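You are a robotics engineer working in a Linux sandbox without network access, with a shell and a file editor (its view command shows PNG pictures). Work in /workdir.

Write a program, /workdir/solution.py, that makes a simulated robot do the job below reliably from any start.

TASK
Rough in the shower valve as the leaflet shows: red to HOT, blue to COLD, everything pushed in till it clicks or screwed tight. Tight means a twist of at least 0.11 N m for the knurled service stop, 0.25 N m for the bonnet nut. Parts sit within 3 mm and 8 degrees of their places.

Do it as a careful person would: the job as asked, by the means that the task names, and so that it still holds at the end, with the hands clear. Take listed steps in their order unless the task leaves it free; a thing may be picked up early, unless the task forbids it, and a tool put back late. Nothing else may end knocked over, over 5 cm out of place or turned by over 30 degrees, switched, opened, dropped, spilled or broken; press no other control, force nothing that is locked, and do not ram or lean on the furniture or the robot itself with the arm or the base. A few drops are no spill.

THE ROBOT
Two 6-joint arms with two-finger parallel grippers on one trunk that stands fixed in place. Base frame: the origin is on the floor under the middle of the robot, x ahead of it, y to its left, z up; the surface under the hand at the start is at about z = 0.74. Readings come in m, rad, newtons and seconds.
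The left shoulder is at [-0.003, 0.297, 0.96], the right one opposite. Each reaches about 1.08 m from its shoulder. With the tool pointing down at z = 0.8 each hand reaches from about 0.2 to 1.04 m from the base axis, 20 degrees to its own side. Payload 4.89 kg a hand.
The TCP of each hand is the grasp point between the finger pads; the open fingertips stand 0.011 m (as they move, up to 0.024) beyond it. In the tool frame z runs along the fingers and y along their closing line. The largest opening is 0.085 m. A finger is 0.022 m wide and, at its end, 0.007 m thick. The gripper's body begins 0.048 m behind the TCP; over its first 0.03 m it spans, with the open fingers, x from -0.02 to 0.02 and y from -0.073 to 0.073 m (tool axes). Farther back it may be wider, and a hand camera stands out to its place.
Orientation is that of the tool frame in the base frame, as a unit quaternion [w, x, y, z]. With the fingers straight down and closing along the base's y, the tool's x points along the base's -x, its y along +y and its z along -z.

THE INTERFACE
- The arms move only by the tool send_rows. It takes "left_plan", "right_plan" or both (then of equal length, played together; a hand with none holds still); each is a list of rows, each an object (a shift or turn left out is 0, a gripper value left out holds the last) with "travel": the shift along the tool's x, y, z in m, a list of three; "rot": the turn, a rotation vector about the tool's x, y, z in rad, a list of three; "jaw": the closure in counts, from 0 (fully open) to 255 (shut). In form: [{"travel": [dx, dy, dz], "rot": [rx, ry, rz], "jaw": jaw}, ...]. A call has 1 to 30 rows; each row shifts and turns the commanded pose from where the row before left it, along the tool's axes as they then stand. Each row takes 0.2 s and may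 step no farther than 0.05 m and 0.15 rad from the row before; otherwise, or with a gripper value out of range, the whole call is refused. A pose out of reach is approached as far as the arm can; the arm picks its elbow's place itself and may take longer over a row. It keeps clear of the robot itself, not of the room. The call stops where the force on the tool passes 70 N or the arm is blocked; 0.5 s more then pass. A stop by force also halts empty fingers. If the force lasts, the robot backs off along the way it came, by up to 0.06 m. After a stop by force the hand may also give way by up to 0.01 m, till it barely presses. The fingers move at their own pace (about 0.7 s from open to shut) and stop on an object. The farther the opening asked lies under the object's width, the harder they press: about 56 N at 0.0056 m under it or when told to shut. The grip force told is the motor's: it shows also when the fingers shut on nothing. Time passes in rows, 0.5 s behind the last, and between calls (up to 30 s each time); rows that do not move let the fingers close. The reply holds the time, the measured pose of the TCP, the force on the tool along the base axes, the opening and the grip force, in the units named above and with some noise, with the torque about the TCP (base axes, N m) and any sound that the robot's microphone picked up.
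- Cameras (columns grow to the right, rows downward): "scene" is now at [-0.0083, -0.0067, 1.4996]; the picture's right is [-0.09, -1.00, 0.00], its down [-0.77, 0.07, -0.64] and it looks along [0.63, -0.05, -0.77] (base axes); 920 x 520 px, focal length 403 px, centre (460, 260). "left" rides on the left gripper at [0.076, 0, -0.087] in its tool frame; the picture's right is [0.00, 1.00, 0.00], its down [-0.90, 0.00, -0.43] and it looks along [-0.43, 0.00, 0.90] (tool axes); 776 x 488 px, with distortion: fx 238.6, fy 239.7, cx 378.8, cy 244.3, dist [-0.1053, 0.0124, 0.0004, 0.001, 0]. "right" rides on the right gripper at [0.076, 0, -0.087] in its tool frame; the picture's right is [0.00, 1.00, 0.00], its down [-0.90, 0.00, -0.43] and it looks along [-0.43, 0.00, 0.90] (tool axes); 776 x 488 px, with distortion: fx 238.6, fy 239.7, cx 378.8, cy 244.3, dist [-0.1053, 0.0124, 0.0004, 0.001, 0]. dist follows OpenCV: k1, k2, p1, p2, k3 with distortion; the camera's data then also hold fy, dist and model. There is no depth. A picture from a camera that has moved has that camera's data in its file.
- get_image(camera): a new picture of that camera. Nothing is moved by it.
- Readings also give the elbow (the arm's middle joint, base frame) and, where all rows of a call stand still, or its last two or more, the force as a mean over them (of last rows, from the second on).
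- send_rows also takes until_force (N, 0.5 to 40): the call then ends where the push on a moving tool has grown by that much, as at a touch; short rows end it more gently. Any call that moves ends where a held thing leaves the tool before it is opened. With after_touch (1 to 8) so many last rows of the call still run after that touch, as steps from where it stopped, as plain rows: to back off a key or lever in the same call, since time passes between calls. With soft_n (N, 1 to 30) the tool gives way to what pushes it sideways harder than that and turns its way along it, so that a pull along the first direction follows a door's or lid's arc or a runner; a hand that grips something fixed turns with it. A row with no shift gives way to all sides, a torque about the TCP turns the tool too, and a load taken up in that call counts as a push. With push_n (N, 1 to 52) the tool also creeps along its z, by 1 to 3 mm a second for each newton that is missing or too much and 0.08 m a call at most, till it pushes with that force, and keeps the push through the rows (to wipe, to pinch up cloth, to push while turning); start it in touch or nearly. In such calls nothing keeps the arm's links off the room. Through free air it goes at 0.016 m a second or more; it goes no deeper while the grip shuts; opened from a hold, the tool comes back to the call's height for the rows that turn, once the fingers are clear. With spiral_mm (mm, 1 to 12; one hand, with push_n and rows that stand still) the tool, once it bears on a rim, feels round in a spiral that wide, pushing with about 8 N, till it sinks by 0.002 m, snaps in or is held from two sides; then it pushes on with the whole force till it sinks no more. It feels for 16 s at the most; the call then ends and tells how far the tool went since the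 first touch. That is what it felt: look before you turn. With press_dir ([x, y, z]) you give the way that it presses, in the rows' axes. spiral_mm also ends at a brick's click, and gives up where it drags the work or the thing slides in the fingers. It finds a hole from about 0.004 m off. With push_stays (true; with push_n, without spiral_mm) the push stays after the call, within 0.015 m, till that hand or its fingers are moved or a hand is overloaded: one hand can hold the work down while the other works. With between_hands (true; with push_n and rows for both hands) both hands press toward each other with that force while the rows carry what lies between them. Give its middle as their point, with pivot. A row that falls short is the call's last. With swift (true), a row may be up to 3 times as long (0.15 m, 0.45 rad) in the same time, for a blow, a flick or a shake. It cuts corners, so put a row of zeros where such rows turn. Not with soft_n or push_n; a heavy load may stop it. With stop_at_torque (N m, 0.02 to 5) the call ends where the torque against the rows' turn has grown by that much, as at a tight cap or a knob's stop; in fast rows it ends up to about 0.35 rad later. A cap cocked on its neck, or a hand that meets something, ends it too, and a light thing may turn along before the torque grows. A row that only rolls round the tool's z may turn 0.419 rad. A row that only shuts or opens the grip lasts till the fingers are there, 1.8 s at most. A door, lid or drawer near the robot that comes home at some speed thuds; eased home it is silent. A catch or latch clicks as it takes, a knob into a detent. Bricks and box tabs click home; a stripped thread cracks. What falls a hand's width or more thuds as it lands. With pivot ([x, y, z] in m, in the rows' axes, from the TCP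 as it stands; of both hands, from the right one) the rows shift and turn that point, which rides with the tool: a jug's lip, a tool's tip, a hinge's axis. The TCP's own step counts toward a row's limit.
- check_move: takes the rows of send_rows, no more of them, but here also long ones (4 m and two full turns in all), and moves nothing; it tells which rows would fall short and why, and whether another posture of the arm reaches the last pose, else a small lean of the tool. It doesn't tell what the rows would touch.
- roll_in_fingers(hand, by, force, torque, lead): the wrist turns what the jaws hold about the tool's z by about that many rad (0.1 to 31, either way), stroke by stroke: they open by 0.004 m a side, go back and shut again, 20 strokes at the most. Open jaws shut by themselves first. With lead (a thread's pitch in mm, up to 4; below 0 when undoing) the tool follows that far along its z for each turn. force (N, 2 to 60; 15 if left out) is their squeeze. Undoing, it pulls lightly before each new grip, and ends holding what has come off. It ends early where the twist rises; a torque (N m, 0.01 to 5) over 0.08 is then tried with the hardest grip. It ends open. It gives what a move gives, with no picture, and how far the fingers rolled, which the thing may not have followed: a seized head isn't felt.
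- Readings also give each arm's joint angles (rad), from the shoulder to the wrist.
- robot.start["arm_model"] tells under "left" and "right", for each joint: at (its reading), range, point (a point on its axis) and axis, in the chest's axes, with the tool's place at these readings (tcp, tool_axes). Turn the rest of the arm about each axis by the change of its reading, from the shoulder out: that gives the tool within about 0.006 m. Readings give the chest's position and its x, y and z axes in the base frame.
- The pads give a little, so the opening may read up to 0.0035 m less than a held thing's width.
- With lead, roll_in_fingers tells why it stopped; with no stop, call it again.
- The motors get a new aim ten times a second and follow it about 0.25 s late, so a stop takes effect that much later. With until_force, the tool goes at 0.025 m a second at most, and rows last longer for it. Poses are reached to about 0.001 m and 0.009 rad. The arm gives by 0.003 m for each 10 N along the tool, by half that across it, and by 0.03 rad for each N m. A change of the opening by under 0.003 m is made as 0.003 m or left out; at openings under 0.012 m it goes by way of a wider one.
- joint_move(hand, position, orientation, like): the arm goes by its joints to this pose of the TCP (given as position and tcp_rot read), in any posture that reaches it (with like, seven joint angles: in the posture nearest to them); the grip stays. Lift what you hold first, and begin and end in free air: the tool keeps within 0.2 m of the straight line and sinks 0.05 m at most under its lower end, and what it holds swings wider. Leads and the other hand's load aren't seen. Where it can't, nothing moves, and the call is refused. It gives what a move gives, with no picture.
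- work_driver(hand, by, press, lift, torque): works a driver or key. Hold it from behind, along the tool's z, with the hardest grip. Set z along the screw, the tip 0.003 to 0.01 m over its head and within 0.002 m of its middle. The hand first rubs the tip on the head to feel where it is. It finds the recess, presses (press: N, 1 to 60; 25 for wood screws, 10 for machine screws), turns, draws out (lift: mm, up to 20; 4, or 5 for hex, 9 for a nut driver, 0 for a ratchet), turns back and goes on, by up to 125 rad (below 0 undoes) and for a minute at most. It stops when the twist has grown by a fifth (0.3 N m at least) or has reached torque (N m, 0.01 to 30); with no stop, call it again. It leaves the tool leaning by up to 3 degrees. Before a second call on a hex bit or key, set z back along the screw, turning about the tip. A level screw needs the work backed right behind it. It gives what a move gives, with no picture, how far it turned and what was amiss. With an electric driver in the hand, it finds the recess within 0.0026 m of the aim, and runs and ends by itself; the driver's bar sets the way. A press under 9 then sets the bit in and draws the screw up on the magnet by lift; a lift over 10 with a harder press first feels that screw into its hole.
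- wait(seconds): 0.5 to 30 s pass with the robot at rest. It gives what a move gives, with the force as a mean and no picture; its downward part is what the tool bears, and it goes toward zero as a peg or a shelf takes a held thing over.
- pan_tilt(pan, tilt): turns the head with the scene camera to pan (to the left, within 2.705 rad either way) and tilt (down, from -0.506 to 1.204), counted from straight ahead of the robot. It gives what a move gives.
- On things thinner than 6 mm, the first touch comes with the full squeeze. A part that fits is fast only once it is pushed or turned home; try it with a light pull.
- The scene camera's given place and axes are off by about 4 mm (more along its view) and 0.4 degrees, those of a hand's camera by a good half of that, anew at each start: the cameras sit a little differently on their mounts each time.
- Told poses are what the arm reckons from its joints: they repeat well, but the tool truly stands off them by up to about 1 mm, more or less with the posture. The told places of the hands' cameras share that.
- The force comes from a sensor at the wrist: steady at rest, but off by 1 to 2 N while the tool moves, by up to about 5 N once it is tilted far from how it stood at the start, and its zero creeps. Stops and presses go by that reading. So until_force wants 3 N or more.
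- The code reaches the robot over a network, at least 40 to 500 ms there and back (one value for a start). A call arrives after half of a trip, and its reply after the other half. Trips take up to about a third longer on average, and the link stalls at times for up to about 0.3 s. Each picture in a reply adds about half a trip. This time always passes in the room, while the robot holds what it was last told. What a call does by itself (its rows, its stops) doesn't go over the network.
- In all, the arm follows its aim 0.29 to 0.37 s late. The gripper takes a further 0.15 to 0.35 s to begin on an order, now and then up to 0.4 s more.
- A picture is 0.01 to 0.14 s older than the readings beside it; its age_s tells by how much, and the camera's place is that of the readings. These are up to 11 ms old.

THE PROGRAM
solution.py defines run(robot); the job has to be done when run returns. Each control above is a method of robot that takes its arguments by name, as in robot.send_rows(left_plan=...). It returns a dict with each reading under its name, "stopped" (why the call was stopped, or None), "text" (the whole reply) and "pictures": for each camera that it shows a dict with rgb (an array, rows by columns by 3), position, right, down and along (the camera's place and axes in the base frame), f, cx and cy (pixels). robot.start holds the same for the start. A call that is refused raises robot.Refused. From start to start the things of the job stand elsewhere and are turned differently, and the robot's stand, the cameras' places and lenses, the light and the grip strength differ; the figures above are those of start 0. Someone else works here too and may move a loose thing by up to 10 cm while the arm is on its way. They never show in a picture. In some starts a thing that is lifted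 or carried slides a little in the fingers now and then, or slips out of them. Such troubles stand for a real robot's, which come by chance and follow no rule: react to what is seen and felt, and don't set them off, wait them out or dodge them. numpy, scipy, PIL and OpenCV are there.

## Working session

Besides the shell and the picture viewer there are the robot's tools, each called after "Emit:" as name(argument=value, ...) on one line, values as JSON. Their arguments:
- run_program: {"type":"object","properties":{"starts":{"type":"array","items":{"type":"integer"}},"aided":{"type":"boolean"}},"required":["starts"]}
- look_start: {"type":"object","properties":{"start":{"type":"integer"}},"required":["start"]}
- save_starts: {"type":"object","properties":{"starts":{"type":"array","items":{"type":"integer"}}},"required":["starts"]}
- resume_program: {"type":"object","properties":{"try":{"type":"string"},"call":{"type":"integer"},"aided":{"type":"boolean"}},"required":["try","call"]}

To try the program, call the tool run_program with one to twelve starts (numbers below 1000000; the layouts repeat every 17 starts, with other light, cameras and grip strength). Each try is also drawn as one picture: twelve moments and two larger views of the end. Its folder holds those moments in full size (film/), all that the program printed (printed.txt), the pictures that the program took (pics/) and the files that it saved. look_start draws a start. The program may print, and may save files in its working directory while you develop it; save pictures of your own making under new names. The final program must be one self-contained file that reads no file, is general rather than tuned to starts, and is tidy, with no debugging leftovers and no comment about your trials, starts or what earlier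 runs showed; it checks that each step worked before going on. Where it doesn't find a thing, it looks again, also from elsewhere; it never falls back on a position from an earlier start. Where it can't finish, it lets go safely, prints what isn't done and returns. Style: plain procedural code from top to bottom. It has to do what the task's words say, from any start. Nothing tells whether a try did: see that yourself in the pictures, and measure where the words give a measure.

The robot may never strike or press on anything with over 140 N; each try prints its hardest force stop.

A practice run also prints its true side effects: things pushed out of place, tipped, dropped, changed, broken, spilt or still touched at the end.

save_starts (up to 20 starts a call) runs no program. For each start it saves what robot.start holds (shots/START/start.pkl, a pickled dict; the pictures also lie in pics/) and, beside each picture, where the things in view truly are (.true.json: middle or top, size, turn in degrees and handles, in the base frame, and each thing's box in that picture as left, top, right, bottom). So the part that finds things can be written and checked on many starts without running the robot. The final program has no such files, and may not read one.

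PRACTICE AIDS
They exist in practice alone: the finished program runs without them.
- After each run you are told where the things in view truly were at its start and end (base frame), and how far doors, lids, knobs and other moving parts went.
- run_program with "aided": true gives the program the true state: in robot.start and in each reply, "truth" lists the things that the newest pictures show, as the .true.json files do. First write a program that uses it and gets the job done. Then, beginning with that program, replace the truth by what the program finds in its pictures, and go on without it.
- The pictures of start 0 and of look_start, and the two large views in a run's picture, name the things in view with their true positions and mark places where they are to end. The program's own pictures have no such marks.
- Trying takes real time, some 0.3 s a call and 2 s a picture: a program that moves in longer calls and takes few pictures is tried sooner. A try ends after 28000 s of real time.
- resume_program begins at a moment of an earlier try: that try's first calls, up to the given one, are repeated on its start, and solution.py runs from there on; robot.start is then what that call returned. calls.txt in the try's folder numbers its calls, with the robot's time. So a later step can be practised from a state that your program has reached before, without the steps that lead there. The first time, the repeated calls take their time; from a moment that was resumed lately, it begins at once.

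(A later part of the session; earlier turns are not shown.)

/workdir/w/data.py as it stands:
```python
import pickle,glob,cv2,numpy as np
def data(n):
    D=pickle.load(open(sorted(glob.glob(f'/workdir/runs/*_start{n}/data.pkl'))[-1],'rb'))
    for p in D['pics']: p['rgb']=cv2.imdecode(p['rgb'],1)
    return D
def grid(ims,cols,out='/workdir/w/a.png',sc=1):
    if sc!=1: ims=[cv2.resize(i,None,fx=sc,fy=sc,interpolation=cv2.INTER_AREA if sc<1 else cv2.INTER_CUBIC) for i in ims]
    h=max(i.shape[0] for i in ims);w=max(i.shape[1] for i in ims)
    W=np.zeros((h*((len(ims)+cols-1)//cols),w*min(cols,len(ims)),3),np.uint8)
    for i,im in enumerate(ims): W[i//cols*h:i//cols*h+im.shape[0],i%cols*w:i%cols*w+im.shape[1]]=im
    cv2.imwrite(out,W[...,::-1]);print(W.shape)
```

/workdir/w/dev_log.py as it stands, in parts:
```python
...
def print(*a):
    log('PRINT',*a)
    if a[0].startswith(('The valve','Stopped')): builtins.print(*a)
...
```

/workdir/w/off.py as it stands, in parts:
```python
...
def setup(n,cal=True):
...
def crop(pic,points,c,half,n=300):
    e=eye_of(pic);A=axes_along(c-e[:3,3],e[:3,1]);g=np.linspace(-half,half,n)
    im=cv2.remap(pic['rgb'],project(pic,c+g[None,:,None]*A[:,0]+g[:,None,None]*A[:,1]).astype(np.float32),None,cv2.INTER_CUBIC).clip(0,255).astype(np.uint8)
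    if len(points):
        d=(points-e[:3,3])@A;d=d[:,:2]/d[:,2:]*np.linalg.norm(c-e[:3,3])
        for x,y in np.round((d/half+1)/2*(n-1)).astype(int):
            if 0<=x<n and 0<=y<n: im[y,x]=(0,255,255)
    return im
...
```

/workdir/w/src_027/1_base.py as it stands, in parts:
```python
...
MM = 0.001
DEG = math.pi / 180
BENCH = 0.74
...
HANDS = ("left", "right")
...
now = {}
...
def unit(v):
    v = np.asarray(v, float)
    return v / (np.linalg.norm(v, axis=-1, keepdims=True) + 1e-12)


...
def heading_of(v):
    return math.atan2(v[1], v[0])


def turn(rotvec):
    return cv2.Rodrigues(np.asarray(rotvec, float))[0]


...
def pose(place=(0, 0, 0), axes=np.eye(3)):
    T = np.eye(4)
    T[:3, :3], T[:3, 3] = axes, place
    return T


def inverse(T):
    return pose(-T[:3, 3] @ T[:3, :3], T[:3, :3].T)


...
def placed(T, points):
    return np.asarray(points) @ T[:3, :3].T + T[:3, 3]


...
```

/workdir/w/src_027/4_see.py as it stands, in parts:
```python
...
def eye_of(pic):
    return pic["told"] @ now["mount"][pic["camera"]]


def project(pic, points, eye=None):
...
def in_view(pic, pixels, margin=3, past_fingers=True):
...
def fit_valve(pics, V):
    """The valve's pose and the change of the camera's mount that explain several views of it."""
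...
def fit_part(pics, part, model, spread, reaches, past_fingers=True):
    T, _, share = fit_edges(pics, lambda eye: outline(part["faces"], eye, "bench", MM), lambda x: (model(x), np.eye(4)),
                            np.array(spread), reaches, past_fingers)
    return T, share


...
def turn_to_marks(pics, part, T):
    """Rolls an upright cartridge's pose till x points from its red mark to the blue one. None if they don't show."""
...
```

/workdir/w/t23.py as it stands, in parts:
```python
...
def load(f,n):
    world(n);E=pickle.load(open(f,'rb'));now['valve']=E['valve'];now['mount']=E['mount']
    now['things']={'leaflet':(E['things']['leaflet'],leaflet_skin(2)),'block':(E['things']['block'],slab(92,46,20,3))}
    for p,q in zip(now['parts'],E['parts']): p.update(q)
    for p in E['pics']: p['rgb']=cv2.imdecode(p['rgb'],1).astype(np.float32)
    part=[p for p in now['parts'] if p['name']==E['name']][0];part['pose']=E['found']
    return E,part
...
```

View /workdir/w/a.png

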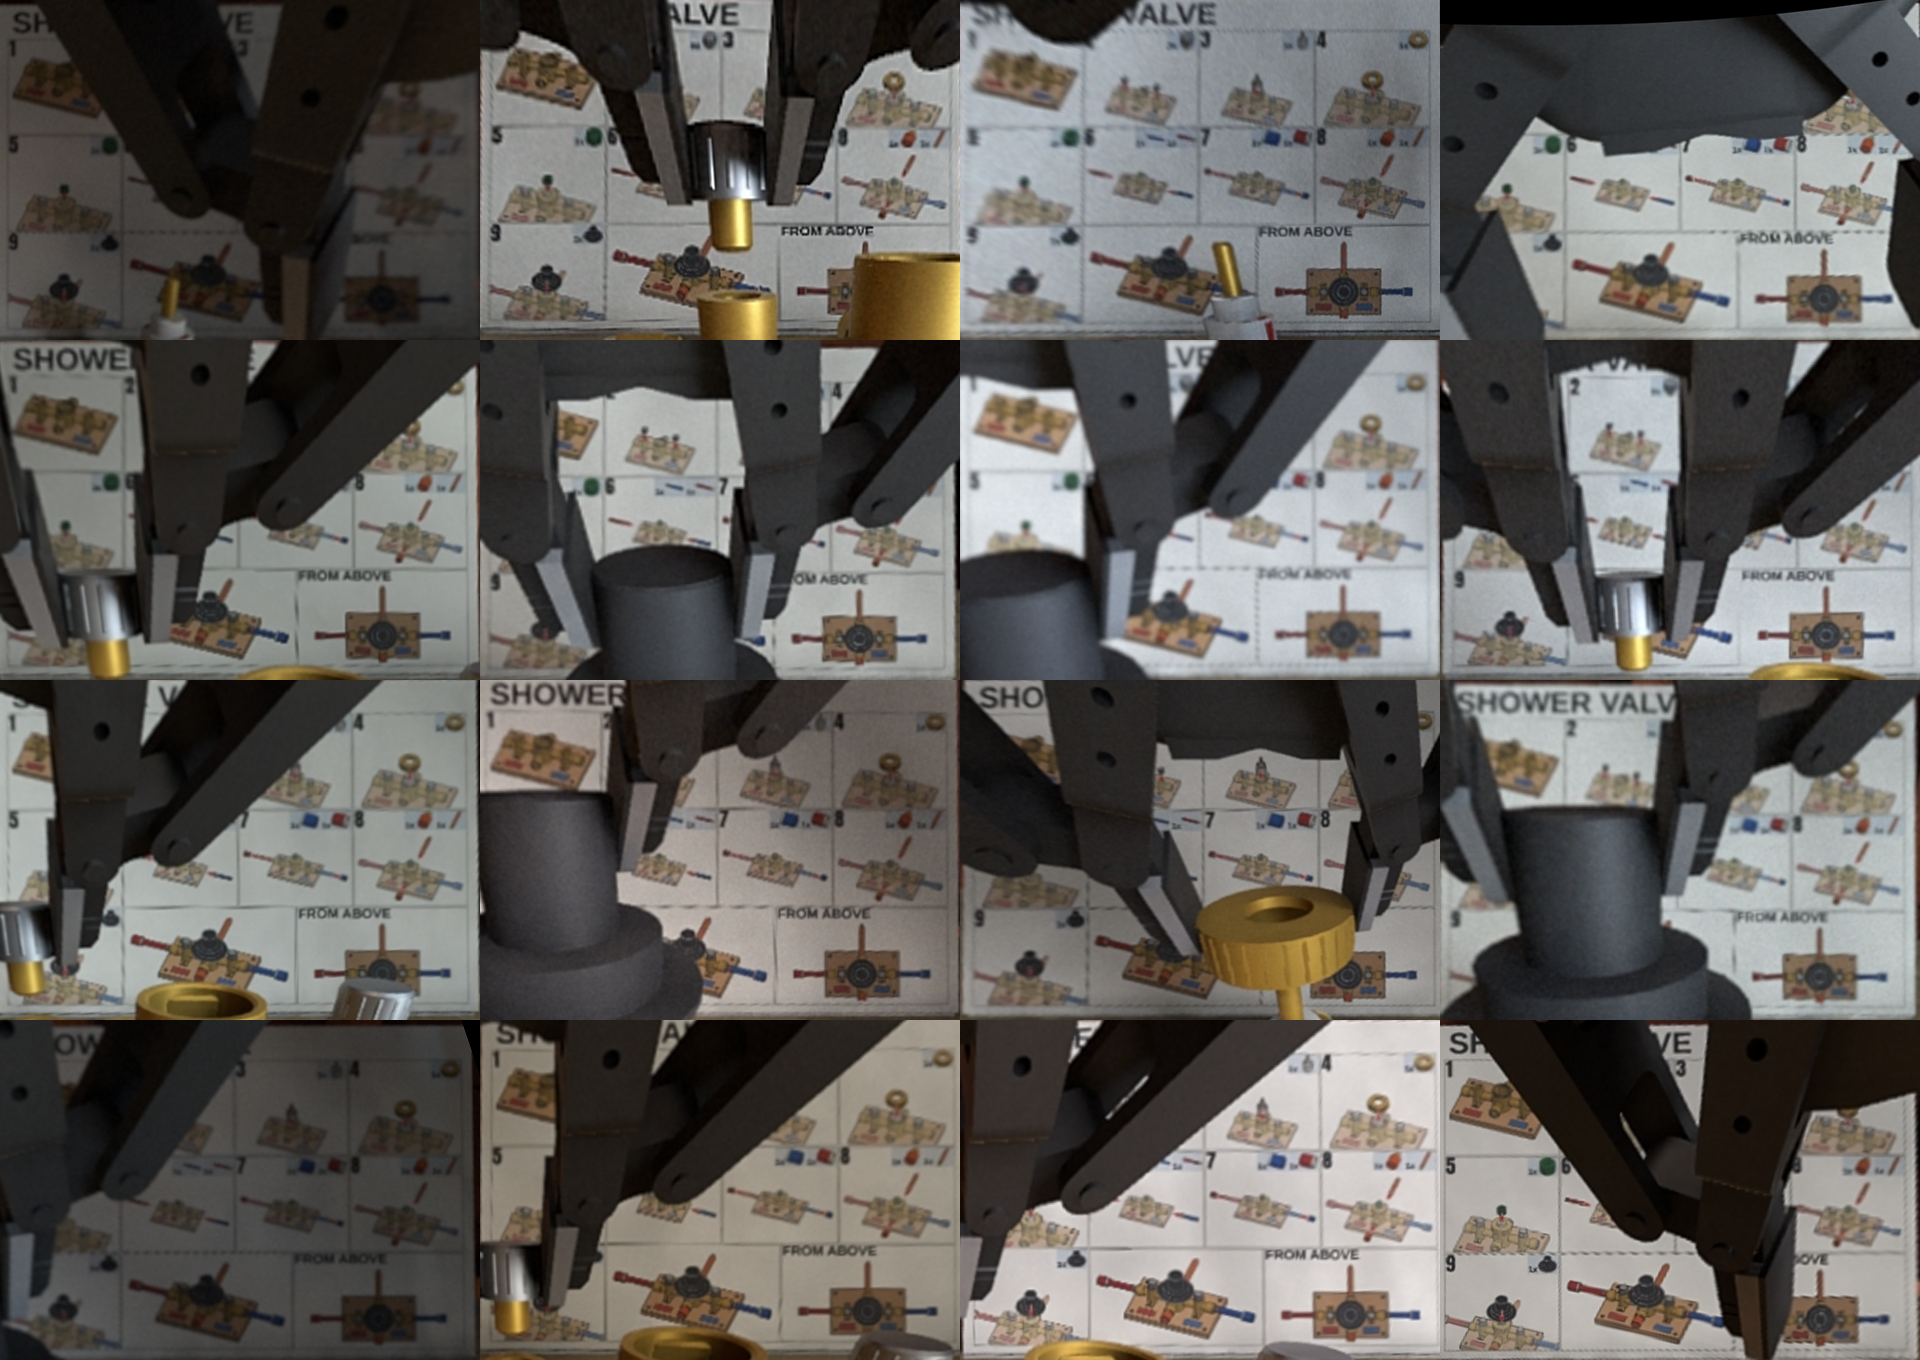

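Emit:
run_program(starts=[62,63,64,65,66,67,68,69,70,71,72,73])

```text
start 62: the program ran to its end; ended at 1344 s after 452 calls; force stops 0; side effects: none; picture: runs/027_start62/film.png
truly, at the start (base frame, m): valve cartridge middle [0.937, 0.279, 0.78], turned 57.0 degrees; red supply tail middle [0.774, 0.089, 0.748], turned 156.0 degrees; red test cap middle [0.917, 0.216, 0.752], turned 161.0 degrees; knurled service stop middle [0.717, -0.452, 0.751], turned -132.0 degrees; blue supply tail middle [0.549, -0.062, 0.748], turned -50.0 degrees; blue test cap middle [0.474, -0.184, 0.752], turned -26.0 degrees; knurled service stop middle [0.638, 0.014, 0.751], turned -21.0 degrees; copper riser middle [0.562, -0.292, 0.748], turned 21.0 degrees; blanking plug middle [0.639, -0.149, 0.752], turned -143.0 degrees; bonnet nut middle [0.937, -0.064, 0.748], turned 79.0 degrees; limit ring middle [0.841, 0.14, 0.748], turned 73.0 degrees; plaster guard middle [1.05, 0.096, 0.768], turned 114.0 degrees; drilled block middle [0.704, -0.265, 0.75], turned -135.0 degrees
truly, at the end (base frame, m): red supply tail middle [0.873, 0.046, 0.782], turned 135.0 degrees; red test cap middle [0.907, 0.08, 0.782], turned 135.0 degrees; knurled service stop middle [0.817, -0.01, 0.809], turned 135.0 degrees; blue supply tail middle [0.676, -0.151, 0.782], turned -45.0 degrees; blue test cap middle [0.641, -0.186, 0.782], turned -45.0 degrees; knurled service stop middle [0.732, -0.095, 0.809], turned -166.0 degrees; copper riser middle [0.843, -0.121, 0.782], turned 45.0 degrees; blanking plug middle [0.732, -0.01, 0.782], turned -135.0 degrees; plaster guard middle [0.774, -0.053, 0.839], turned 99.0 degrees
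red supply tail: the fingers met something on their way down
The valve is roughed in.

start 63: the program ran to its end; ended at 1105 s after 395 calls; force stops 0; side effects: none; picture: runs/027_start63/film.png
truly, at the start (base frame, m): valve cartridge middle [0.688, -0.098, 0.78], turned 100.0 degrees; red supply tail middle [0.862, 0.177, 0.748], turned 105.0 degrees; red test cap middle [0.852, 0.261, 0.752], turned 124.0 degrees; knurled service stop middle [0.869, 0.013, 0.751], turned 134.0 degrees; blue supply tail middle [0.544, -0.076, 0.748], turned -29.0 degrees; blue test cap middle [0.505, -0.014, 0.752], turned -27.0 degrees; knurled service stop middle [0.762, 0.15, 0.751], turned -117.0 degrees; copper riser middle [0.494, -0.178, 0.748], turned 63.0 degrees; blanking plug middle [0.422, 0.033, 0.752], turned -142.0 degrees; bonnet nut middle [0.545, 0.096, 0.748], turned 118.0 degrees; limit ring middle [0.693, 0.216, 0.748], turned 148.0 degrees; plaster guard middle [1.0, 0.072, 0.768], turned 117.0 degrees; leaflet middle [0.816, -0.27, 0.873], turned -131.0 degrees; drilled block middle [0.598, -0.159, 0.75], turned -135.0 degrees
truly, at the end (base frame, m): red supply tail middle [0.767, 0.152, 0.782], turned 135.0 degrees; red test cap middle [0.801, 0.186, 0.782], turned 135.0 degrees; knurled service stop middle [0.626, 0.011, 0.809], turned -150.0 degrees; blue supply tail middle [0.57, -0.045, 0.782], turned -45.0 degrees; blue test cap middle [0.535, -0.08, 0.782], turned -45.0 degrees; knurled service stop middle [0.711, 0.096, 0.809], turned 153.0 degrees; copper riser middle [0.737, -0.015, 0.782], turned 45.0 degrees; blanking plug middle [0.626, 0.096, 0.782], turned -135.0 degrees; plaster guard middle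 [0.668, 0.053, 0.839], turned 117.0 degrees
The valve is roughed in.

start 64: the program ran to its end; ended at 1223 s after 407 calls; force stops 0; side effects: none; picture: runs/027_start64/film.png
truly, at the start (base frame, m): valve cartridge middle [0.845, 0.037, 0.78], turned -3.0 degrees; red supply tail middle [0.756, 0.072, 0.748], turned 130.0 degrees; red test cap middle [0.71, 0.116, 0.752], turned 153.0 degrees; knurled service stop middle [0.559, -0.039, 0.751], turned -168.0 degrees; blue supply tail middle [0.501, -0.212, 0.748], turned -56.0 degrees; blue test cap middle [0.489, -0.113, 0.752], turned -26.0 degrees; knurled service stop middle [0.451, -0.351, 0.751], turned 105.0 degrees; copper riser middle [0.544, -0.451, 0.748], turned 37.0 degrees; blanking plug middle [0.532, -0.266, 0.752], turned -123.0 degrees; bonnet nut middle [0.901, 0.192, 0.748], turned 136.0 degrees; limit ring middle [0.789, 0.003, 0.748], turned -32.0 degrees; plaster guard middle [0.985, -0.019, 0.768], turned -155.0 degrees; drilled block middle [0.633, -0.336, 0.75], turned -135.0 degrees; leaflet middle [0.887, -0.379, 0.873], turned -125.0 degrees
truly, at the end (base frame, m): red supply tail middle [0.802, -0.025, 0.782], turned 135.0 degrees; red test cap middle [0.837, 0.009, 0.782], turned 135.0 degrees; knurled service stop middle [0.746, -0.081, 0.809], turned 153.0 degrees; blue supply tail middle [0.605, -0.222, 0.782], turned -45.0 degrees; blue test cap middle [0.57, -0.257, 0.782], turned -45.0 degrees; knurled service stop middle [0.661, -0.166, 0.809], turned 171.0 degrees; copper riser middle [0.772, -0.192, 0.782], turned 45.0 degrees; blanking plug middle [0.661, -0.081, 0.782], turned -135.0 degrees; plaster guard middle [0.704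, -0.124, 0.839], turned -155.0 degrees; drilled block middle [0.633, -0.336, 0.75], turned -135.0 degrees
The valve is roughed in.

start 65: the program ran to its end; ended at 1116 s after 390 calls; force stops 0; side effects: none; picture: runs/027_start65/film.png
truly, at the start (base frame, m): valve cartridge middle [0.923, 0.043, 0.78], turned 123.0 degrees; red supply tail middle [0.903, 0.233, 0.748], turned 123.0 degrees; red test cap middle [0.818, 0.226, 0.752], turned 108.0 degrees; knurled service stop middle [0.575, -0.145, 0.751], turned -156.0 degrees; blue supply tail middle [0.58, -0.045, 0.748], turned -63.0 degrees; blue test cap middle [0.637, -0.106, 0.752], turned -77.0 degrees; knurled service stop middle [0.452, -0.168, 0.751], turned -36.0 degrees; copper riser middle [0.563, -0.274, 0.748], turned 57.0 degrees; blanking plug middle [0.683, 0.055, 0.752], turned -116.0 degrees; bonnet nut middle [0.931, 0.161, 0.748], turned -97.0 degrees; limit ring middle [0.61, -0.221, 0.748], turned -168.0 degrees; plaster guard middle [0.743, 0.18, 0.768], turned -53.0 degrees; drilled block middle [0.704, -0.194, 0.75], turned -135.0 degrees; leaflet middle [0.914, -0.308, 0.873], turned -129.0 degrees
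truly, at the end (base frame, m): red supply tail middle [0.873, 0.116, 0.782], turned 135.0 degrees; red test cap middle [0.907, 0.151, 0.782], turned 135.0 degrees; knurled service stop middle [0.732, -0.025, 0.809], turned -165.0 degrees; blue supply tail middle [0.676, -0.081, 0.782], turned -45.0 degrees; blue test cap middle [0.641, -0.115, 0.782], turned -45.0 degrees; knurled service stop middle [0.817, 0.06, 0.809], turned 151.0 degrees; copper riser middle [0.843, -0.051, 0.782], turned 45.0 degrees; blanking plug middle [0.732, 0.06, 0.782], turned -135.0 degrees; plaster guard middle [0.774, 0.018, 0.839], turned -53.0 degrees
The valve is roughed in.

start 66: the program ran to its end; ended at 1293 s after 448 calls; force stops 0; side effects: none; picture: runs/027_start66/film.png
truly, at the start (base frame, m): valve cartridge middle [0.848, 0.095, 0.78], turned -21.0 degrees; red supply tail middle [0.761, 0.124, 0.748], turned 166.0 degrees; red test cap middle [0.8, 0.26, 0.752], turned 158.0 degrees; knurled service stop middle [0.61, -0.019, 0.751], turned 175.0 degrees; blue supply tail middle [0.579, -0.196, 0.748], turned -47.0 degrees; blue test cap middle [0.467, -0.14, 0.752], turned -12.0 degrees; knurled service stop middle [0.536, 0.008, 0.751], turned -17.0 degrees; copper riser middle [0.566, -0.335, 0.748], turned 56.0 degrees; blanking plug middle [0.496, -0.071, 0.752], turned -133.0 degrees; bonnet nut middle [0.665, 0.076, 0.748], turned 34.0 degrees; limit ring middle [1.04, 0.092, 0.748], turned -161.0 degrees; plaster guard middle [0.937, 0.019, 0.768], turned -174.0 degrees; drilled block middle [0.633, -0.265, 0.75], turned -135.0 degrees; leaflet middle [0.896, -0.333, 0.873], turned -148.0 degrees
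truly, at the end (base frame, m): red supply tail middle [0.802, 0.046, 0.782], turned 135.0 degrees; red test cap middle [0.837, 0.08, 0.782], turned 135.0 degrees; knurled service stop middle [0.746, -0.01, 0.809], turned 135.0 degrees; blue supply tail middle [0.605, -0.151, 0.782], turned -45.0 degrees; blue test cap middle [0.57, -0.186, 0.782], turned 135.0 degrees; knurled service stop middle [0.661, -0.095, 0.809], turned -76.0 degrees; copper riser middle [0.772, -0.121, 0.782], turned 45.0 degrees; blanking plug middle [0.661, -0.01, 0.782], turned -135.0 degrees; plaster guard middle [0.704, -0.053, 0.839], turned -177.0 degrees; drilled block middle [0.633, -0.265, 0.75], turned -135.0 degrees
service stop at COLD: it is no longer where it was
blue test cap: it slipped out of the fingers
The valve is roughed in.

start 67: the program ran to its end; ended at 1376 s after 476 calls; force stops 0; side effects: none; picture: runs/027_start67/film.png
truly, at the start (base frame, m): valve cartridge middle [0.74, 0.108, 0.78], turned -11.0 degrees; red supply tail middle [0.884, 0.241, 0.748], turned 158.0 degrees; red test cap middle [0.952, 0.306, 0.752], turned 146.0 degrees; knurled service stop middle [0.732, -0.113, 0.751], turned -53.0 degrees; blue supply tail middle [0.61, 0.046, 0.748], turned -9.0 degrees; blue test cap middle [0.548, -0.077, 0.752], turned -39.0 degrees; knurled service stop middle [0.808, -0.362, 0.751], turned -115.0 degrees; copper riser middle [0.564, -0.202, 0.748], turned 57.0 degrees; blanking plug middle [0.662, -0.065, 0.752], turned -102.0 degrees; bonnet nut middle [1.038, 0.226, 0.748], turned -37.0 degrees; limit ring middle [0.894, 0.157, 0.748], turned -156.0 degrees; plaster guard middle [0.966, 0.11, 0.768],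 turned 131.0 degrees; drilled block middle [0.704, -0.194, 0.75], turned -135.0 degrees
truly, at the end (base frame, m): red supply tail middle [0.873, 0.116, 0.782], turned 135.0 degrees; red test cap middle [0.907, 0.151, 0.782], turned 135.0 degrees; knurled service stop middle [0.732, -0.025, 0.809], turned -165.0 degrees; blue supply tail middle [0.676, -0.081, 0.782], turned -45.0 degrees; blue test cap middle [0.641, -0.115, 0.782], turned -45.0 degrees; knurled service stop middle [0.817, 0.06, 0.809], turned 150.0 degrees; copper riser middle [0.843, -0.051, 0.782], turned 45.0 degrees; blanking plug middle [0.732, 0.061, 0.782], turned -135.0 degrees; plaster guard middle [0.774, 0.018, 0.839], turned 131.0 degrees
The valve is roughed in.

start 68: the program ran to its end; ended at 1182 s after 411 calls; force stops 0; side effects: none; picture: runs/027_start68/film.png
truly, at the start (base frame, m): valve cartridge middle [0.81, -0.219, 0.78], turned -3.0 degrees; red supply tail middle [0.709, 0.124, 0.748], turned 157.0 degrees; red test cap middle [0.756, 0.225, 0.752], turned 102.0 degrees; knurled service stop middle [0.379, -0.323, 0.751], turned -46.0 degrees; blue supply tail middle [0.538, -0.214, 0.748], turned -77.0 degrees; blue test cap middle [0.396, -0.219, 0.752], turned -21.0 degrees; knurled service stop middle [0.502, -0.314, 0.751], turned 16.0 degrees; copper riser middle [0.576, -0.4, 0.748], turned 45.0 degrees; blanking plug middle [0.413, -0.119, 0.752], turned -111.0 degrees; bonnet nut middle [0.631, 0.062, 0.748], turned -56.0 degrees; limit ring middle [0.487, -0.089, 0.748], turned -177.0 degrees; plaster guard middle [0.909, -0.064, 0.768], turned 120.0 degrees; drilled block middle [0.598, -0.3, 0.75], turned -135.0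 degrees; leaflet middle [0.86, -0.393, 0.873], turned -139.0 degrees
truly, at the end (base frame, m): valve cartridge middle [0.667, -0.087, 0.82], turned -134.0 degrees; red supply tail middle [0.767, 0.01, 0.782], turned 135.0 degrees; red test cap middle [0.801, 0.045, 0.782], turned 135.0 degrees; knurled service stop middle [0.711, -0.046, 0.809], turned 121.0 degrees; blue supply tail middle [0.57, -0.187, 0.782], turned -45.0 degrees; blue test cap middle [0.535, -0.222, 0.782], turned -45.0 degrees; knurled service stop middle [0.626, -0.131, 0.809], turned 138.0 degrees; copper riser middle [0.737, -0.157, 0.782], turned 45.0 degrees; blanking plug middle [0.626, -0.046, 0.782], turned -135.0 degrees; limit ring middle [0.669, -0.088, 0.842], turned 168.0 degrees; plaster guard middle [0.668, -0.088, 0.839], turned 120.0 degrees; drilled block middle [0.598, -0.3, 0.75], turned -135.0 degrees
service stop at HOT: the fingers missed it
The valve is roughed in.

start 69: the program ran to its end; ended at 1238 s after 414 calls; force stops 0; side effects: none; picture: runs/027_start69/film.png
truly, at the start (base frame, m): valve cartridge middle [0.56, -0.169, 0.78], turned -30.0 degrees; red supply tail middle [0.77, 0.118, 0.748], turned 164.0 degrees; red test cap middle [0.818, 0.245, 0.752], turned 154.0 degrees; knurled service stop middle [0.888, 0.0, 0.751], turned -13.0 degrees; blue supply tail middle [0.478, -0.074, 0.748], turned -36.0 degrees; blue test cap middle [0.423, -0.193, 0.752], turned -46.0 degrees; knurled service stop middle [0.48, -0.227, 0.751], turned 141.0 degrees; copper riser middle [0.659, -0.392, 0.748], turned 70.0 degrees; blanking plug middle [0.546, -0.001, 0.752], turned -108.0 degrees; bonnet nut middle [0.81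, 0.037, 0.748], turned -66.0 degrees; limit ring middle [0.827, -0.123, 0.748], turned 18.0 degrees; plaster guard middle [0.933, 0.123, 0.768], turned -126.0 degrees; drilled block middle [0.633, -0.265, 0.75], turned -135.0 degrees; leaflet middle [0.973, -0.238, 0.873], turned -142.0 degrees
truly, at the end (base frame, m): red supply tail middle [0.802, 0.046, 0.782], turned 135.0 degrees; red test cap middle [0.837, 0.08, 0.782], turned 135.0 degrees; knurled service stop middle [0.661, -0.095, 0.809], turned 3.0 degrees; blue supply tail middle [0.605, -0.151, 0.782], turned -45.0 degrees; blue test cap middle [0.57, -0.186, 0.782], turned -45.0 degrees; knurled service stop middle [0.746, -0.01, 0.809], turned 154.0 degrees; copper riser middle [0.772, -0.121, 0.782], turned 45.0 degrees; blanking plug middle [0.661, -0.01, 0.783], turned -136.0 degrees; plaster guard middle [0.704, -0.053, 0.839], turned -147.0 degrees; drilled block middle [0.633, -0.265, 0.75], turned -135.0 degrees
The valve is roughed in.

start 70: the program ran to its end; ended at 1242 s after 436 calls; force stops 0; side effects: none; picture: runs/027_start70/film.png
truly, at the start (base frame, m): valve cartridge middle [0.768, -0.202, 0.78], turned 36.0 degrees; red supply tail middle [0.706, 0.104, 0.748], turned 163.0 degrees; red test cap middle [0.797, 0.275, 0.752], turned 112.0 degrees; knurled service stop middle [0.76, -0.119, 0.751], turned -112.0 degrees; blue supply tail middle [0.522, -0.212, 0.748], turned -25.0 degrees; blue test cap middle [0.534, -0.101, 0.752], turned -51.0 degrees; knurled service stop middle [0.704, -0.304, 0.751], turned -81.0 degrees; copper riser middle [0.433, -0.294, 0.748], turned 69.0 degrees; blanking plug middle [0.583, -0.143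, 0.752], turned -147.0 degrees; bonnet nut middle [0.563, 0.002, 0.748], turned -70.0 degrees; limit ring middle [0.787, 0.166, 0.748], turned -8.0 degrees; plaster guard middle [0.862, 0.074, 0.768], turned 176.0 degrees; drilled block middle [0.633, -0.265, 0.75], turned -135.0 degrees
truly, at the end (base frame, m): red supply tail middle [0.802, 0.045, 0.782], turned 135.0 degrees; red test cap middle [0.837, 0.08, 0.782], turned 135.0 degrees; knurled service stop middle [0.746, -0.011, 0.809], turned 135.0 degrees; blue supply tail middle [0.605, -0.151, 0.782], turned -45.0 degrees; blue test cap middle [0.57, -0.186, 0.782], turned -45.0 degrees; knurled service stop middle [0.661, -0.095, 0.809], turned -165.0 degrees; copper riser middle [0.772, -0.121, 0.782], turned 45.0 degrees; blanking plug middle [0.661, -0.011, 0.782], turned -135.0 degrees; plaster guard middle [0.704, -0.053, 0.839], turned 146.0 degrees; drilled block middle [0.633, -0.265, 0.75], turned -135.0 degrees
The valve is roughed in.

start 71: the program ran to its end; ended at 1579 s after 493 calls; force stops 0; side effects: none; picture: runs/027_start71/film.png
truly, at the start (base frame, m): valve cartridge middle [0.576, 0.461, 0.78], turned -163.0 degrees; red supply tail middle [0.477, 0.575, 0.748], turned 178.0 degrees; red test cap middle [0.361, 0.742, 0.752], turned 155.0 degrees; knurled service stop middle [0.542, 0.311, 0.751], turned 50.0 degrees; blue supply tail middle [0.454, 0.17, 0.748], turned 23.0 degrees; blue test cap middle [0.383, 0.073, 0.752], turned 3.0 degrees; knurled service stop middle [0.315, 0.346, 0.751], turned -49.0 degrees; copper riser middle [0.655, 0.124, 0.748], turned 130.0 degrees; blanking plug middle [0.283, 0.265, 0.752], turned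 -68.0 degrees; bonnet nut middle [0.292, 0.553, 0.748], turned -113.0 degrees; limit ring middle [0.33, 0.433, 0.748], turned 0.0 degrees; plaster guard middle [0.518, 0.715, 0.768], turned 37.0 degrees; drilled block middle [0.535, 0.21, 0.75], turned -90.0 degrees; louver slat middle [0.315, 1.017, 0.772], turned -90.0 degrees; louver slat middle [0.361, 1.017, 0.772], turned -90.0 degrees; louver slat middle [0.407, 1.017, 0.772], turned -90.0 degrees
truly, at the end (base frame, m): red supply tail middle [0.435, 0.549, 0.782], turned 180.0 degrees; red test cap middle [0.435, 0.598, 0.782], turned 180.0 degrees; knurled service stop middle [0.435, 0.35, 0.809], turned -24.0 degrees; blue supply tail middle [0.435, 0.271, 0.782], turned 0.0 degrees; blue test cap middle [0.435, 0.222, 0.782], turned 0.0 degrees; knurled service stop middle [0.435, 0.47, 0.809], turned 30.0 degrees; copper riser middle [0.532, 0.41, 0.782], turned 90.0 degrees; blanking plug middle [0.374, 0.41, 0.782], turned -90.0 degrees; plaster guard middle [0.435, 0.41, 0.839], turned 12.0 degrees; louver slat middle [0.407, 1.017, 0.772], turned -90.0 degrees
valve cartridge: it slipped out of the fingers
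limit ring: it is not in the fingers as it should be
The valve is roughed in.

start 72: the program ran to its end; ended at 1266 s after 411 calls; force stops 0; side effects: none; picture: runs/027_start72/film.png
truly, at the start (base frame, m): valve cartridge middle [0.92, 0.056, 0.78], turned -16.0 degrees; red supply tail middle [0.881, 0.187, 0.748], turned 129.0 degrees; red test cap middle [0.798, 0.112, 0.752], turned 155.0 degrees; knurled service stop middle [0.61, -0.109, 0.751], turned -57.0 degrees; blue supply tail middle [0.534, -0.122, 0.748], turned -43.0 degrees; blue test cap middle [0.498, -0.096, 0.752], turned -67.0 degrees; knurled service stop middle [0.628, -0.013, 0.751], turned 39.0 degrees; copper riser middle [0.493, -0.244, 0.748], turned 21.0 degrees; blanking plug middle [0.546, -0.027, 0.752], turned -136.0 degrees; bonnet nut middle [0.576, 0.029, 0.748], turned -42.0 degrees; limit ring middle [0.845, -0.153, 0.748], turned -161.0 degrees; plaster guard middle [0.674, 0.08, 0.768], turned -80.0 degrees; drilled block middle [0.668, -0.23, 0.75], turned -135.0 degrees; leaflet middle [0.992, -0.248, 0.873], turned -135.0 degrees
truly, at the end (base frame, m): red supply tail middle [0.837, 0.081, 0.782], turned 135.0 degrees; red test cap middle [0.872, 0.116, 0.782], turned 135.0 degrees; knurled service stop middle [0.697, -0.06, 0.809], turned -164.0 degrees; blue supply tail middle [0.64, -0.116, 0.782], turned -45.0 degrees; blue test cap middle [0.606, -0.151, 0.782], turned -45.0 degrees; knurled service stop middle [0.781, 0.025, 0.809], turned 136.0 degrees; copper riser middle [0.807, -0.086, 0.782], turned 45.0 degrees; blanking plug middle [0.696, 0.025, 0.782], turned -135.0 degrees; plaster guard middle [0.739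, -0.018, 0.839], turned -93.0 degrees
The valve is roughed in.

start 73: the program ran to its end; ended at 1159 s after 397 calls; force stops 0; side effects: none; picture: runs/027_start73/film.png
truly, at the start (base frame, m): valve cartridge middle [0.789, -0.275, 0.78], turned 64.0 degrees; red supply tail middle [0.881, 0.134, 0.748], turned 153.0 degrees; red test cap middle [0.802, 0.09, 0.752], turned 138.0 degrees; knurled service stop middle [0.632, -0.162, 0.751], turned -139.0 degrees; blue supply tail middle [0.551, -0.275, 0.748], turned -52.0 degrees; blue test cap middle [0.568, -0.149, 0.752], turned -25.0 degrees; knurled service stop middle [0.865, -0.135, 0.751], turned 116.0 degrees; copper riser middle [0.717, -0.438, 0.748], turned 14.0 degrees; blanking plug middle [0.615, -0.057, 0.752], turned -129.0 degrees; bonnet nut middle [0.717, 0.083, 0.748], turned 114.0 degrees; limit ring middle [0.609, -0.286, 0.748], turned 125.0 degrees; plaster guard middle [1.057, 0.137, 0.768], turned 169.0 degrees; drilled block middle [0.668, -0.3, 0.75], turned -135.0 degrees
truly, at the end (base frame, m): red supply tail middle [0.837, 0.01, 0.782], turned 135.0 degrees; red test cap middle [0.872, 0.045, 0.782], turned 135.0 degrees; knurled service stop middle [0.697, -0.131, 0.809], turned -165.0 degrees; blue supply tail middle [0.641, -0.187, 0.782], turned -45.0 degrees; blue test cap middle [0.606, -0.221, 0.782], turned -45.0 degrees; knurled service stop middle [0.781, -0.046, 0.809], turned 135.0 degrees; copper riser middle [0.807, -0.157, 0.782], turned 45.0 degrees; blanking plug middle [0.696, -0.046, 0.782], turned -135.0 degrees; plaster guard middle [0.739, -0.088, 0.839], turned 154.0 degrees; drilled block middle [0.668, -0.3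, 0.75], turned -135.0 degrees
The valve is roughed in.
```

View /workdir/runs/027_start71/film.png

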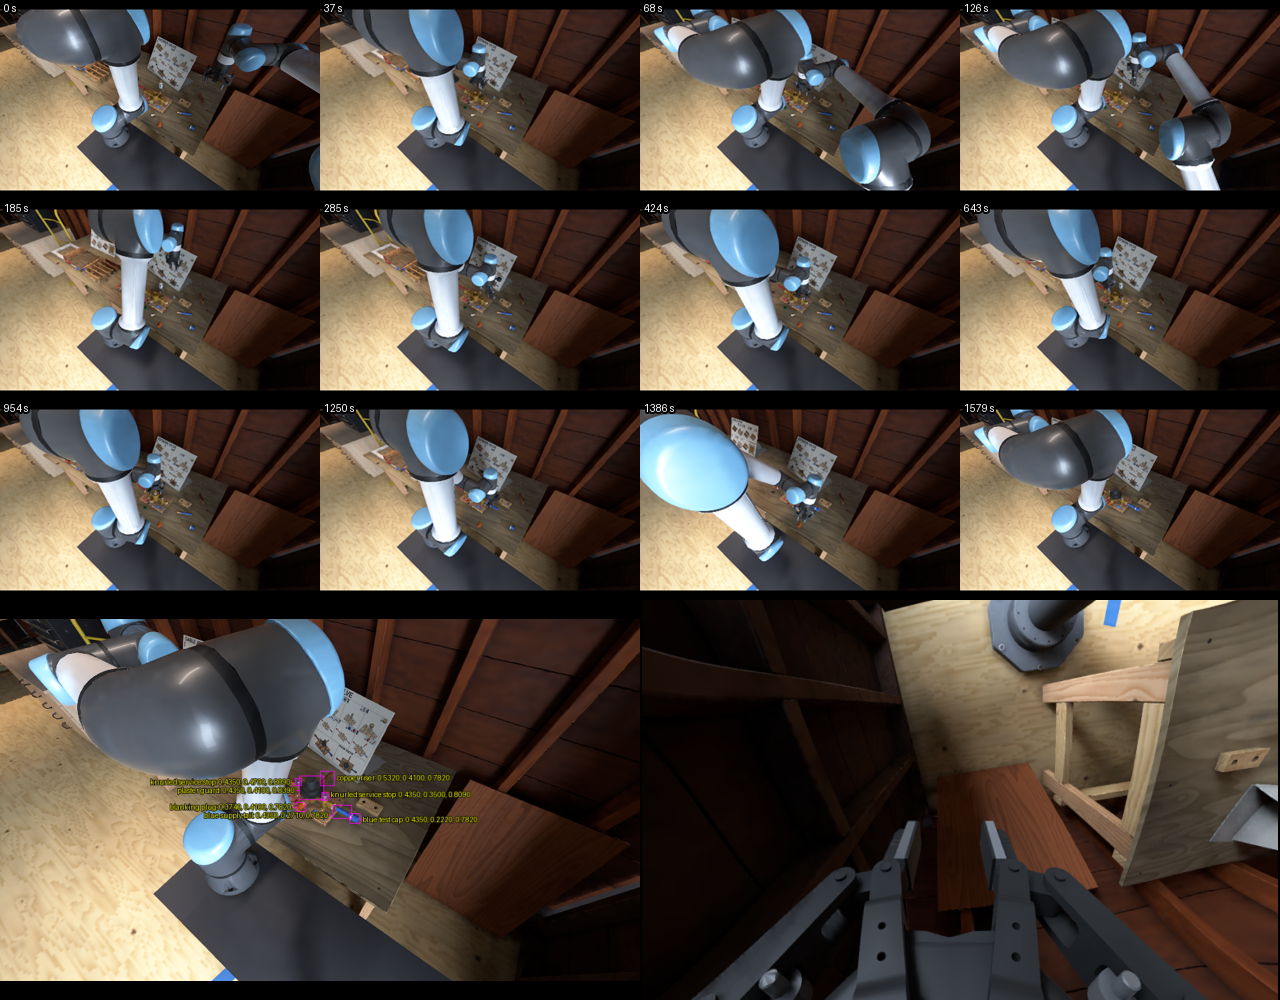

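```bash
cd /workdir; ls runs/027_start71 runs/027_start71/pics | head -30; head -c 1500 runs/027_start71/calls.txt; grep -c . runs/027_start71/calls.txt; grep -h "roll_in" runs/027_start71/calls.txt | cut -c1-300
```

```text
runs/027_start71:
calls.txt
film
film.png
pics
printed.txt
solution.py

runs/027_start71/pics:
000_left.json
000_left.png
000_right.json
000_right.png
000_scene.json
000_scene.png
007_scene.json
007_scene.png
010_left.json
010_left.png
013_left.json
013_left.png
016_left.json
016_left.png
019_left.json
019_left.png
022_left.json
022_left.png
029_right.json
029_right.png
032_right.json
1 4.3 s send_rows
2 6.2 s send_rows
3 11.6 s send_rows
4 13.7 s send_rows
5 14.2 s get_image
6 23.3 s send_rows
7 23.8 s get_image
8 30.6 s send_rows
9 31.0 s get_image
10 36.7 s send_rows
11 37.1 s get_image
12 42.6 s send_rows
13 43.1 s get_image
14 49.4 s send_rows
15 49.8 s get_image
16 59.2 s send_rows
17 60.6 s send_rows
18 67.8 s send_rows
19 69.8 s send_rows
20 70.2 s get_image
21 74.9 s send_rows
22 75.3 s get_image
23 79.2 s send_rows
24 79.6 s get_image
25 87.1 s send_rows
26 87.5 s get_image
27 97.4 s send_rows
28 99.9 s send_rows
29 100.3 s get_image
30 109.1 s send_rows
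31 111.6 s send_rows
32 112.1 s get_image
33 117.5 s send_rows
34 118.0 s get_image
35 125.7 s send_rows
36 126.2 s get_image
37 135.5 s send_rows
38 137.8 s send_rows
39 138.3 s get_image
40 143.1 s send_rows
41 143.6 s get_image
42 152.1 s send_rows
43 153.9 s send_rows
44 156.6 s send_rows
45 157.1 s get_image
46 163.1 s send_rows
47 163.5 s get_image
48 172.9 s send_rows
49 173.3 s get_image
50 178.5 s send_rows
51 178.9 s get_image
52 185.4 s send_rows
53 185.9 s get_image
54 191.7 s send_rows
55 192.2 s get_image
56 198.7 s send_rows
57 199.2 s get_image
58 206.3 s send_rows
59 206.7 s get_image
60 212.7 s send_rows
61 213.2 s get_image
62 219.0 s send_rows
63 219.4 s get_image
64 228.3 s send_rows
65 229.6 s send_rows
66 230.1 s get_image
67 235.2 s send_rows
68 235.7 s get_image
69 244.5 s send_rows
70 247.2 s send_rows
71 247.7 s get_image
72 255.5 s send_rows
73 255.9 s get_image
74 262493
101 402.1 s roll_in_fingers
102 424.3 s roll_in_fingers
148 608.7 s roll_in_fingers
149 631.5 s roll_in_fingers
251 953.8 s roll_in_fingers
252 978.0 s roll_in_fingers
```

```bash
cd /workdir/w && cat pics.py; cat > t37.py <<'E'
from off import *
import json,off
G={62:(.774,-.053),63:(.668,.053),64:(.704,-.124),65:(.774,.018),66:(.704,-.053),67:(.774,.018),68:(.668,-.088),69:(.704,-.053),70:(.704,-.053),71:(.435,.41),72:(.739,-.018),73:(.739,-.088)}
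def rd(f):
    j=json.load(open(f));j=j if 'position' in j else j['camera']
    return dict(camera=f.split('_')[-1][:-5],gap=40,rgb=cv2.imread(f[:-5]+'.png')[...,::-1].astype(np.float32),told=pose(j['position'],np.column_stack([j['right'],j['down'],j['along']])),focal=np.array([j['f'],j.get('fy',j['f'])]),centre=np.array([j['cx'],j['cy']]),dist=np.array(j.get('dist',np.zeros(5))))
ims=[]
for n,g in G.items():
    setup(17,False);d='../runs/027_start%d'%n
    calls=[l.split() for l in open(d+'/calls.txt')]
    im=[int(c[0]) for c in calls if c[-1]=='get_image'];roll=[int(c[0]) for c in calls if c[-1]=='roll_in_fingers']
    fs=sorted(f for f in glob.glob(d+'/pics/*.json') if '000_' not in f);assert len(fs)==len(im)
    P=[dict(rd(f),n=k) for f,k in zip(fs,im)]
    V=pose((*g,BENCH),turn(Z*(90 if n==71 else 45)*DEG))
    for h in HANDS:
        now['valve'][h],now['mount'][h],s=fit_valve([p for p in P if p['camera']==h and 8<p['n']<30],V)
    tree={}
    def eye(p): return placed(inverse(now['valve'][p['camera']]),eye_of(p)[:3,3])
    def sees(p,z): return p['camera']!='scene' and in_view(p,project(p,placed(V,[(0,0,z),(0,0,z-.03),(0,0,z+.02)])),20).all() and placed(inverse(eye_of(p)),placed(V,z*Z))[2]>0.08
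    out=[]
    late=[p for p in P[:-5] if p['n']>roll[-1]+(90 if n==71 else 45) and sees(p,0.1)]
    late=sorted(late,key=lambda p:np.linalg.norm(eye(p)-0.1*Z))[:8]
    h=max(HANDS,key=lambda h:sum(p['camera']==h for p in late));late=[p for p in late if p['camera']==h]
    for part in now['parts'][3:5]:
        H=now['valve'][h]@part['home']
        T,s=fit_part(late,part,lambda x:H@pose(x),[0.005]*3,(6,4,3,2));out+=[part['kind'],(inverse(H)@T)[:3,3]/MM,round(s,2)]
    side=min(late,key=lambda p:unit(eye(p)-0.1*Z)[2]+2*np.linalg.norm(eye(p)-0.1*Z))
    c=now['parts'][2];first=[r for r in roll if r>roll[-1]-5][0];best=None
    for p in [p for p in P if first-60<p['n']<first-15 and sees(p,0.08)]:
        H=now['valve'][p['camera']]@c['home'];T=turn_to_marks([p],c,H)
        if T is not None and best is None and np.hypot(*eye(p)[:2])<0.06: best=p;out+=['marks',round(heading_of((inverse(H)@T)[:,0])/DEG)]
    print(n,len(late),*out,flush=True)
    ims+=[crop(best or side,[],placed(V,0.08*Z),0.075,260),crop(side,[],placed(V,0.09*Z),0.05,260)]
grid(ims,6)
E
python t37.py
```

```text
import sys,glob
def pics(run):
    c=[int(l.split()[0]) for l in open('/workdir/runs/%s/calls.txt'%run) if 'get_image' in l]
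    p=[k for k in sorted(glob.glob('/workdir/runs/%s/pics/*.png'%run)) if '/000_' not in k]
    return dict(zip(c,p))
if __name__=='__main__':
    d=pics(sys.argv[1]);a,b=int(sys.argv[2]),int(sys.argv[3])
    print(*[p for c,p in d.items() if a<=c<=b]);print([c for c in d if a<=c<=b],file=sys.stderr)
62 3 nut [0.13 0.03 0.14] 0.37 ring [-0.16  0.33  0.29] 0.82 marks -1
63 1 nut [-0.38  0.16  0.45] 0.51 ring [-0.3   1.15 -0.75] 0.77 marks 1
64 2 nut [-0.55 -0.69  0.79] 0.41 ring [-0.66 -0.52  0.88] 0.8 marks 1
65 1 nut [-0.56 -0.8   1.58] 0.44 ring [-0.34  0.81 -1.23] 0.78 marks -3
66 3 nut [-0.47 -0.32  0.11] 0.48 ring [-0.34  0.03  0.53] 0.82 marks 1
67 2 nut [-0.62 -0.29 -0.14] 0.45 ring [-0.63 -0.08  0.1 ] 0.77 marks -1
68 4 nut [-0.32  0.32 -0.11] 0.46 ring [-0.6   0.37  0.02] 0.79 marks 2
69 4 nut [-0.55  0.15 -0.17] 0.51 ring [-0.88  0.07 -0.03] 0.84 marks 1
70 6 nut [-0.32  0.11  0.07] 0.46 ring [-0.53  0.07  0.3 ] 0.81 marks -1
71 1 nut [-0.3  -0.9   1.13] 0.44 ring [-0.52  0.99 -2.14] 0.67 marks 4
72 2 nut [-0.25 -0.08 -0.19] 0.49 ring [-0.56  0.3  -0.05] 0.81 marks 0
73 2 nut [-0.96 -0.24 -0.12] 0.37 ring [-1.25 -0.23  0.08] 0.74 marks -1
(1040, 1560, 3)
```

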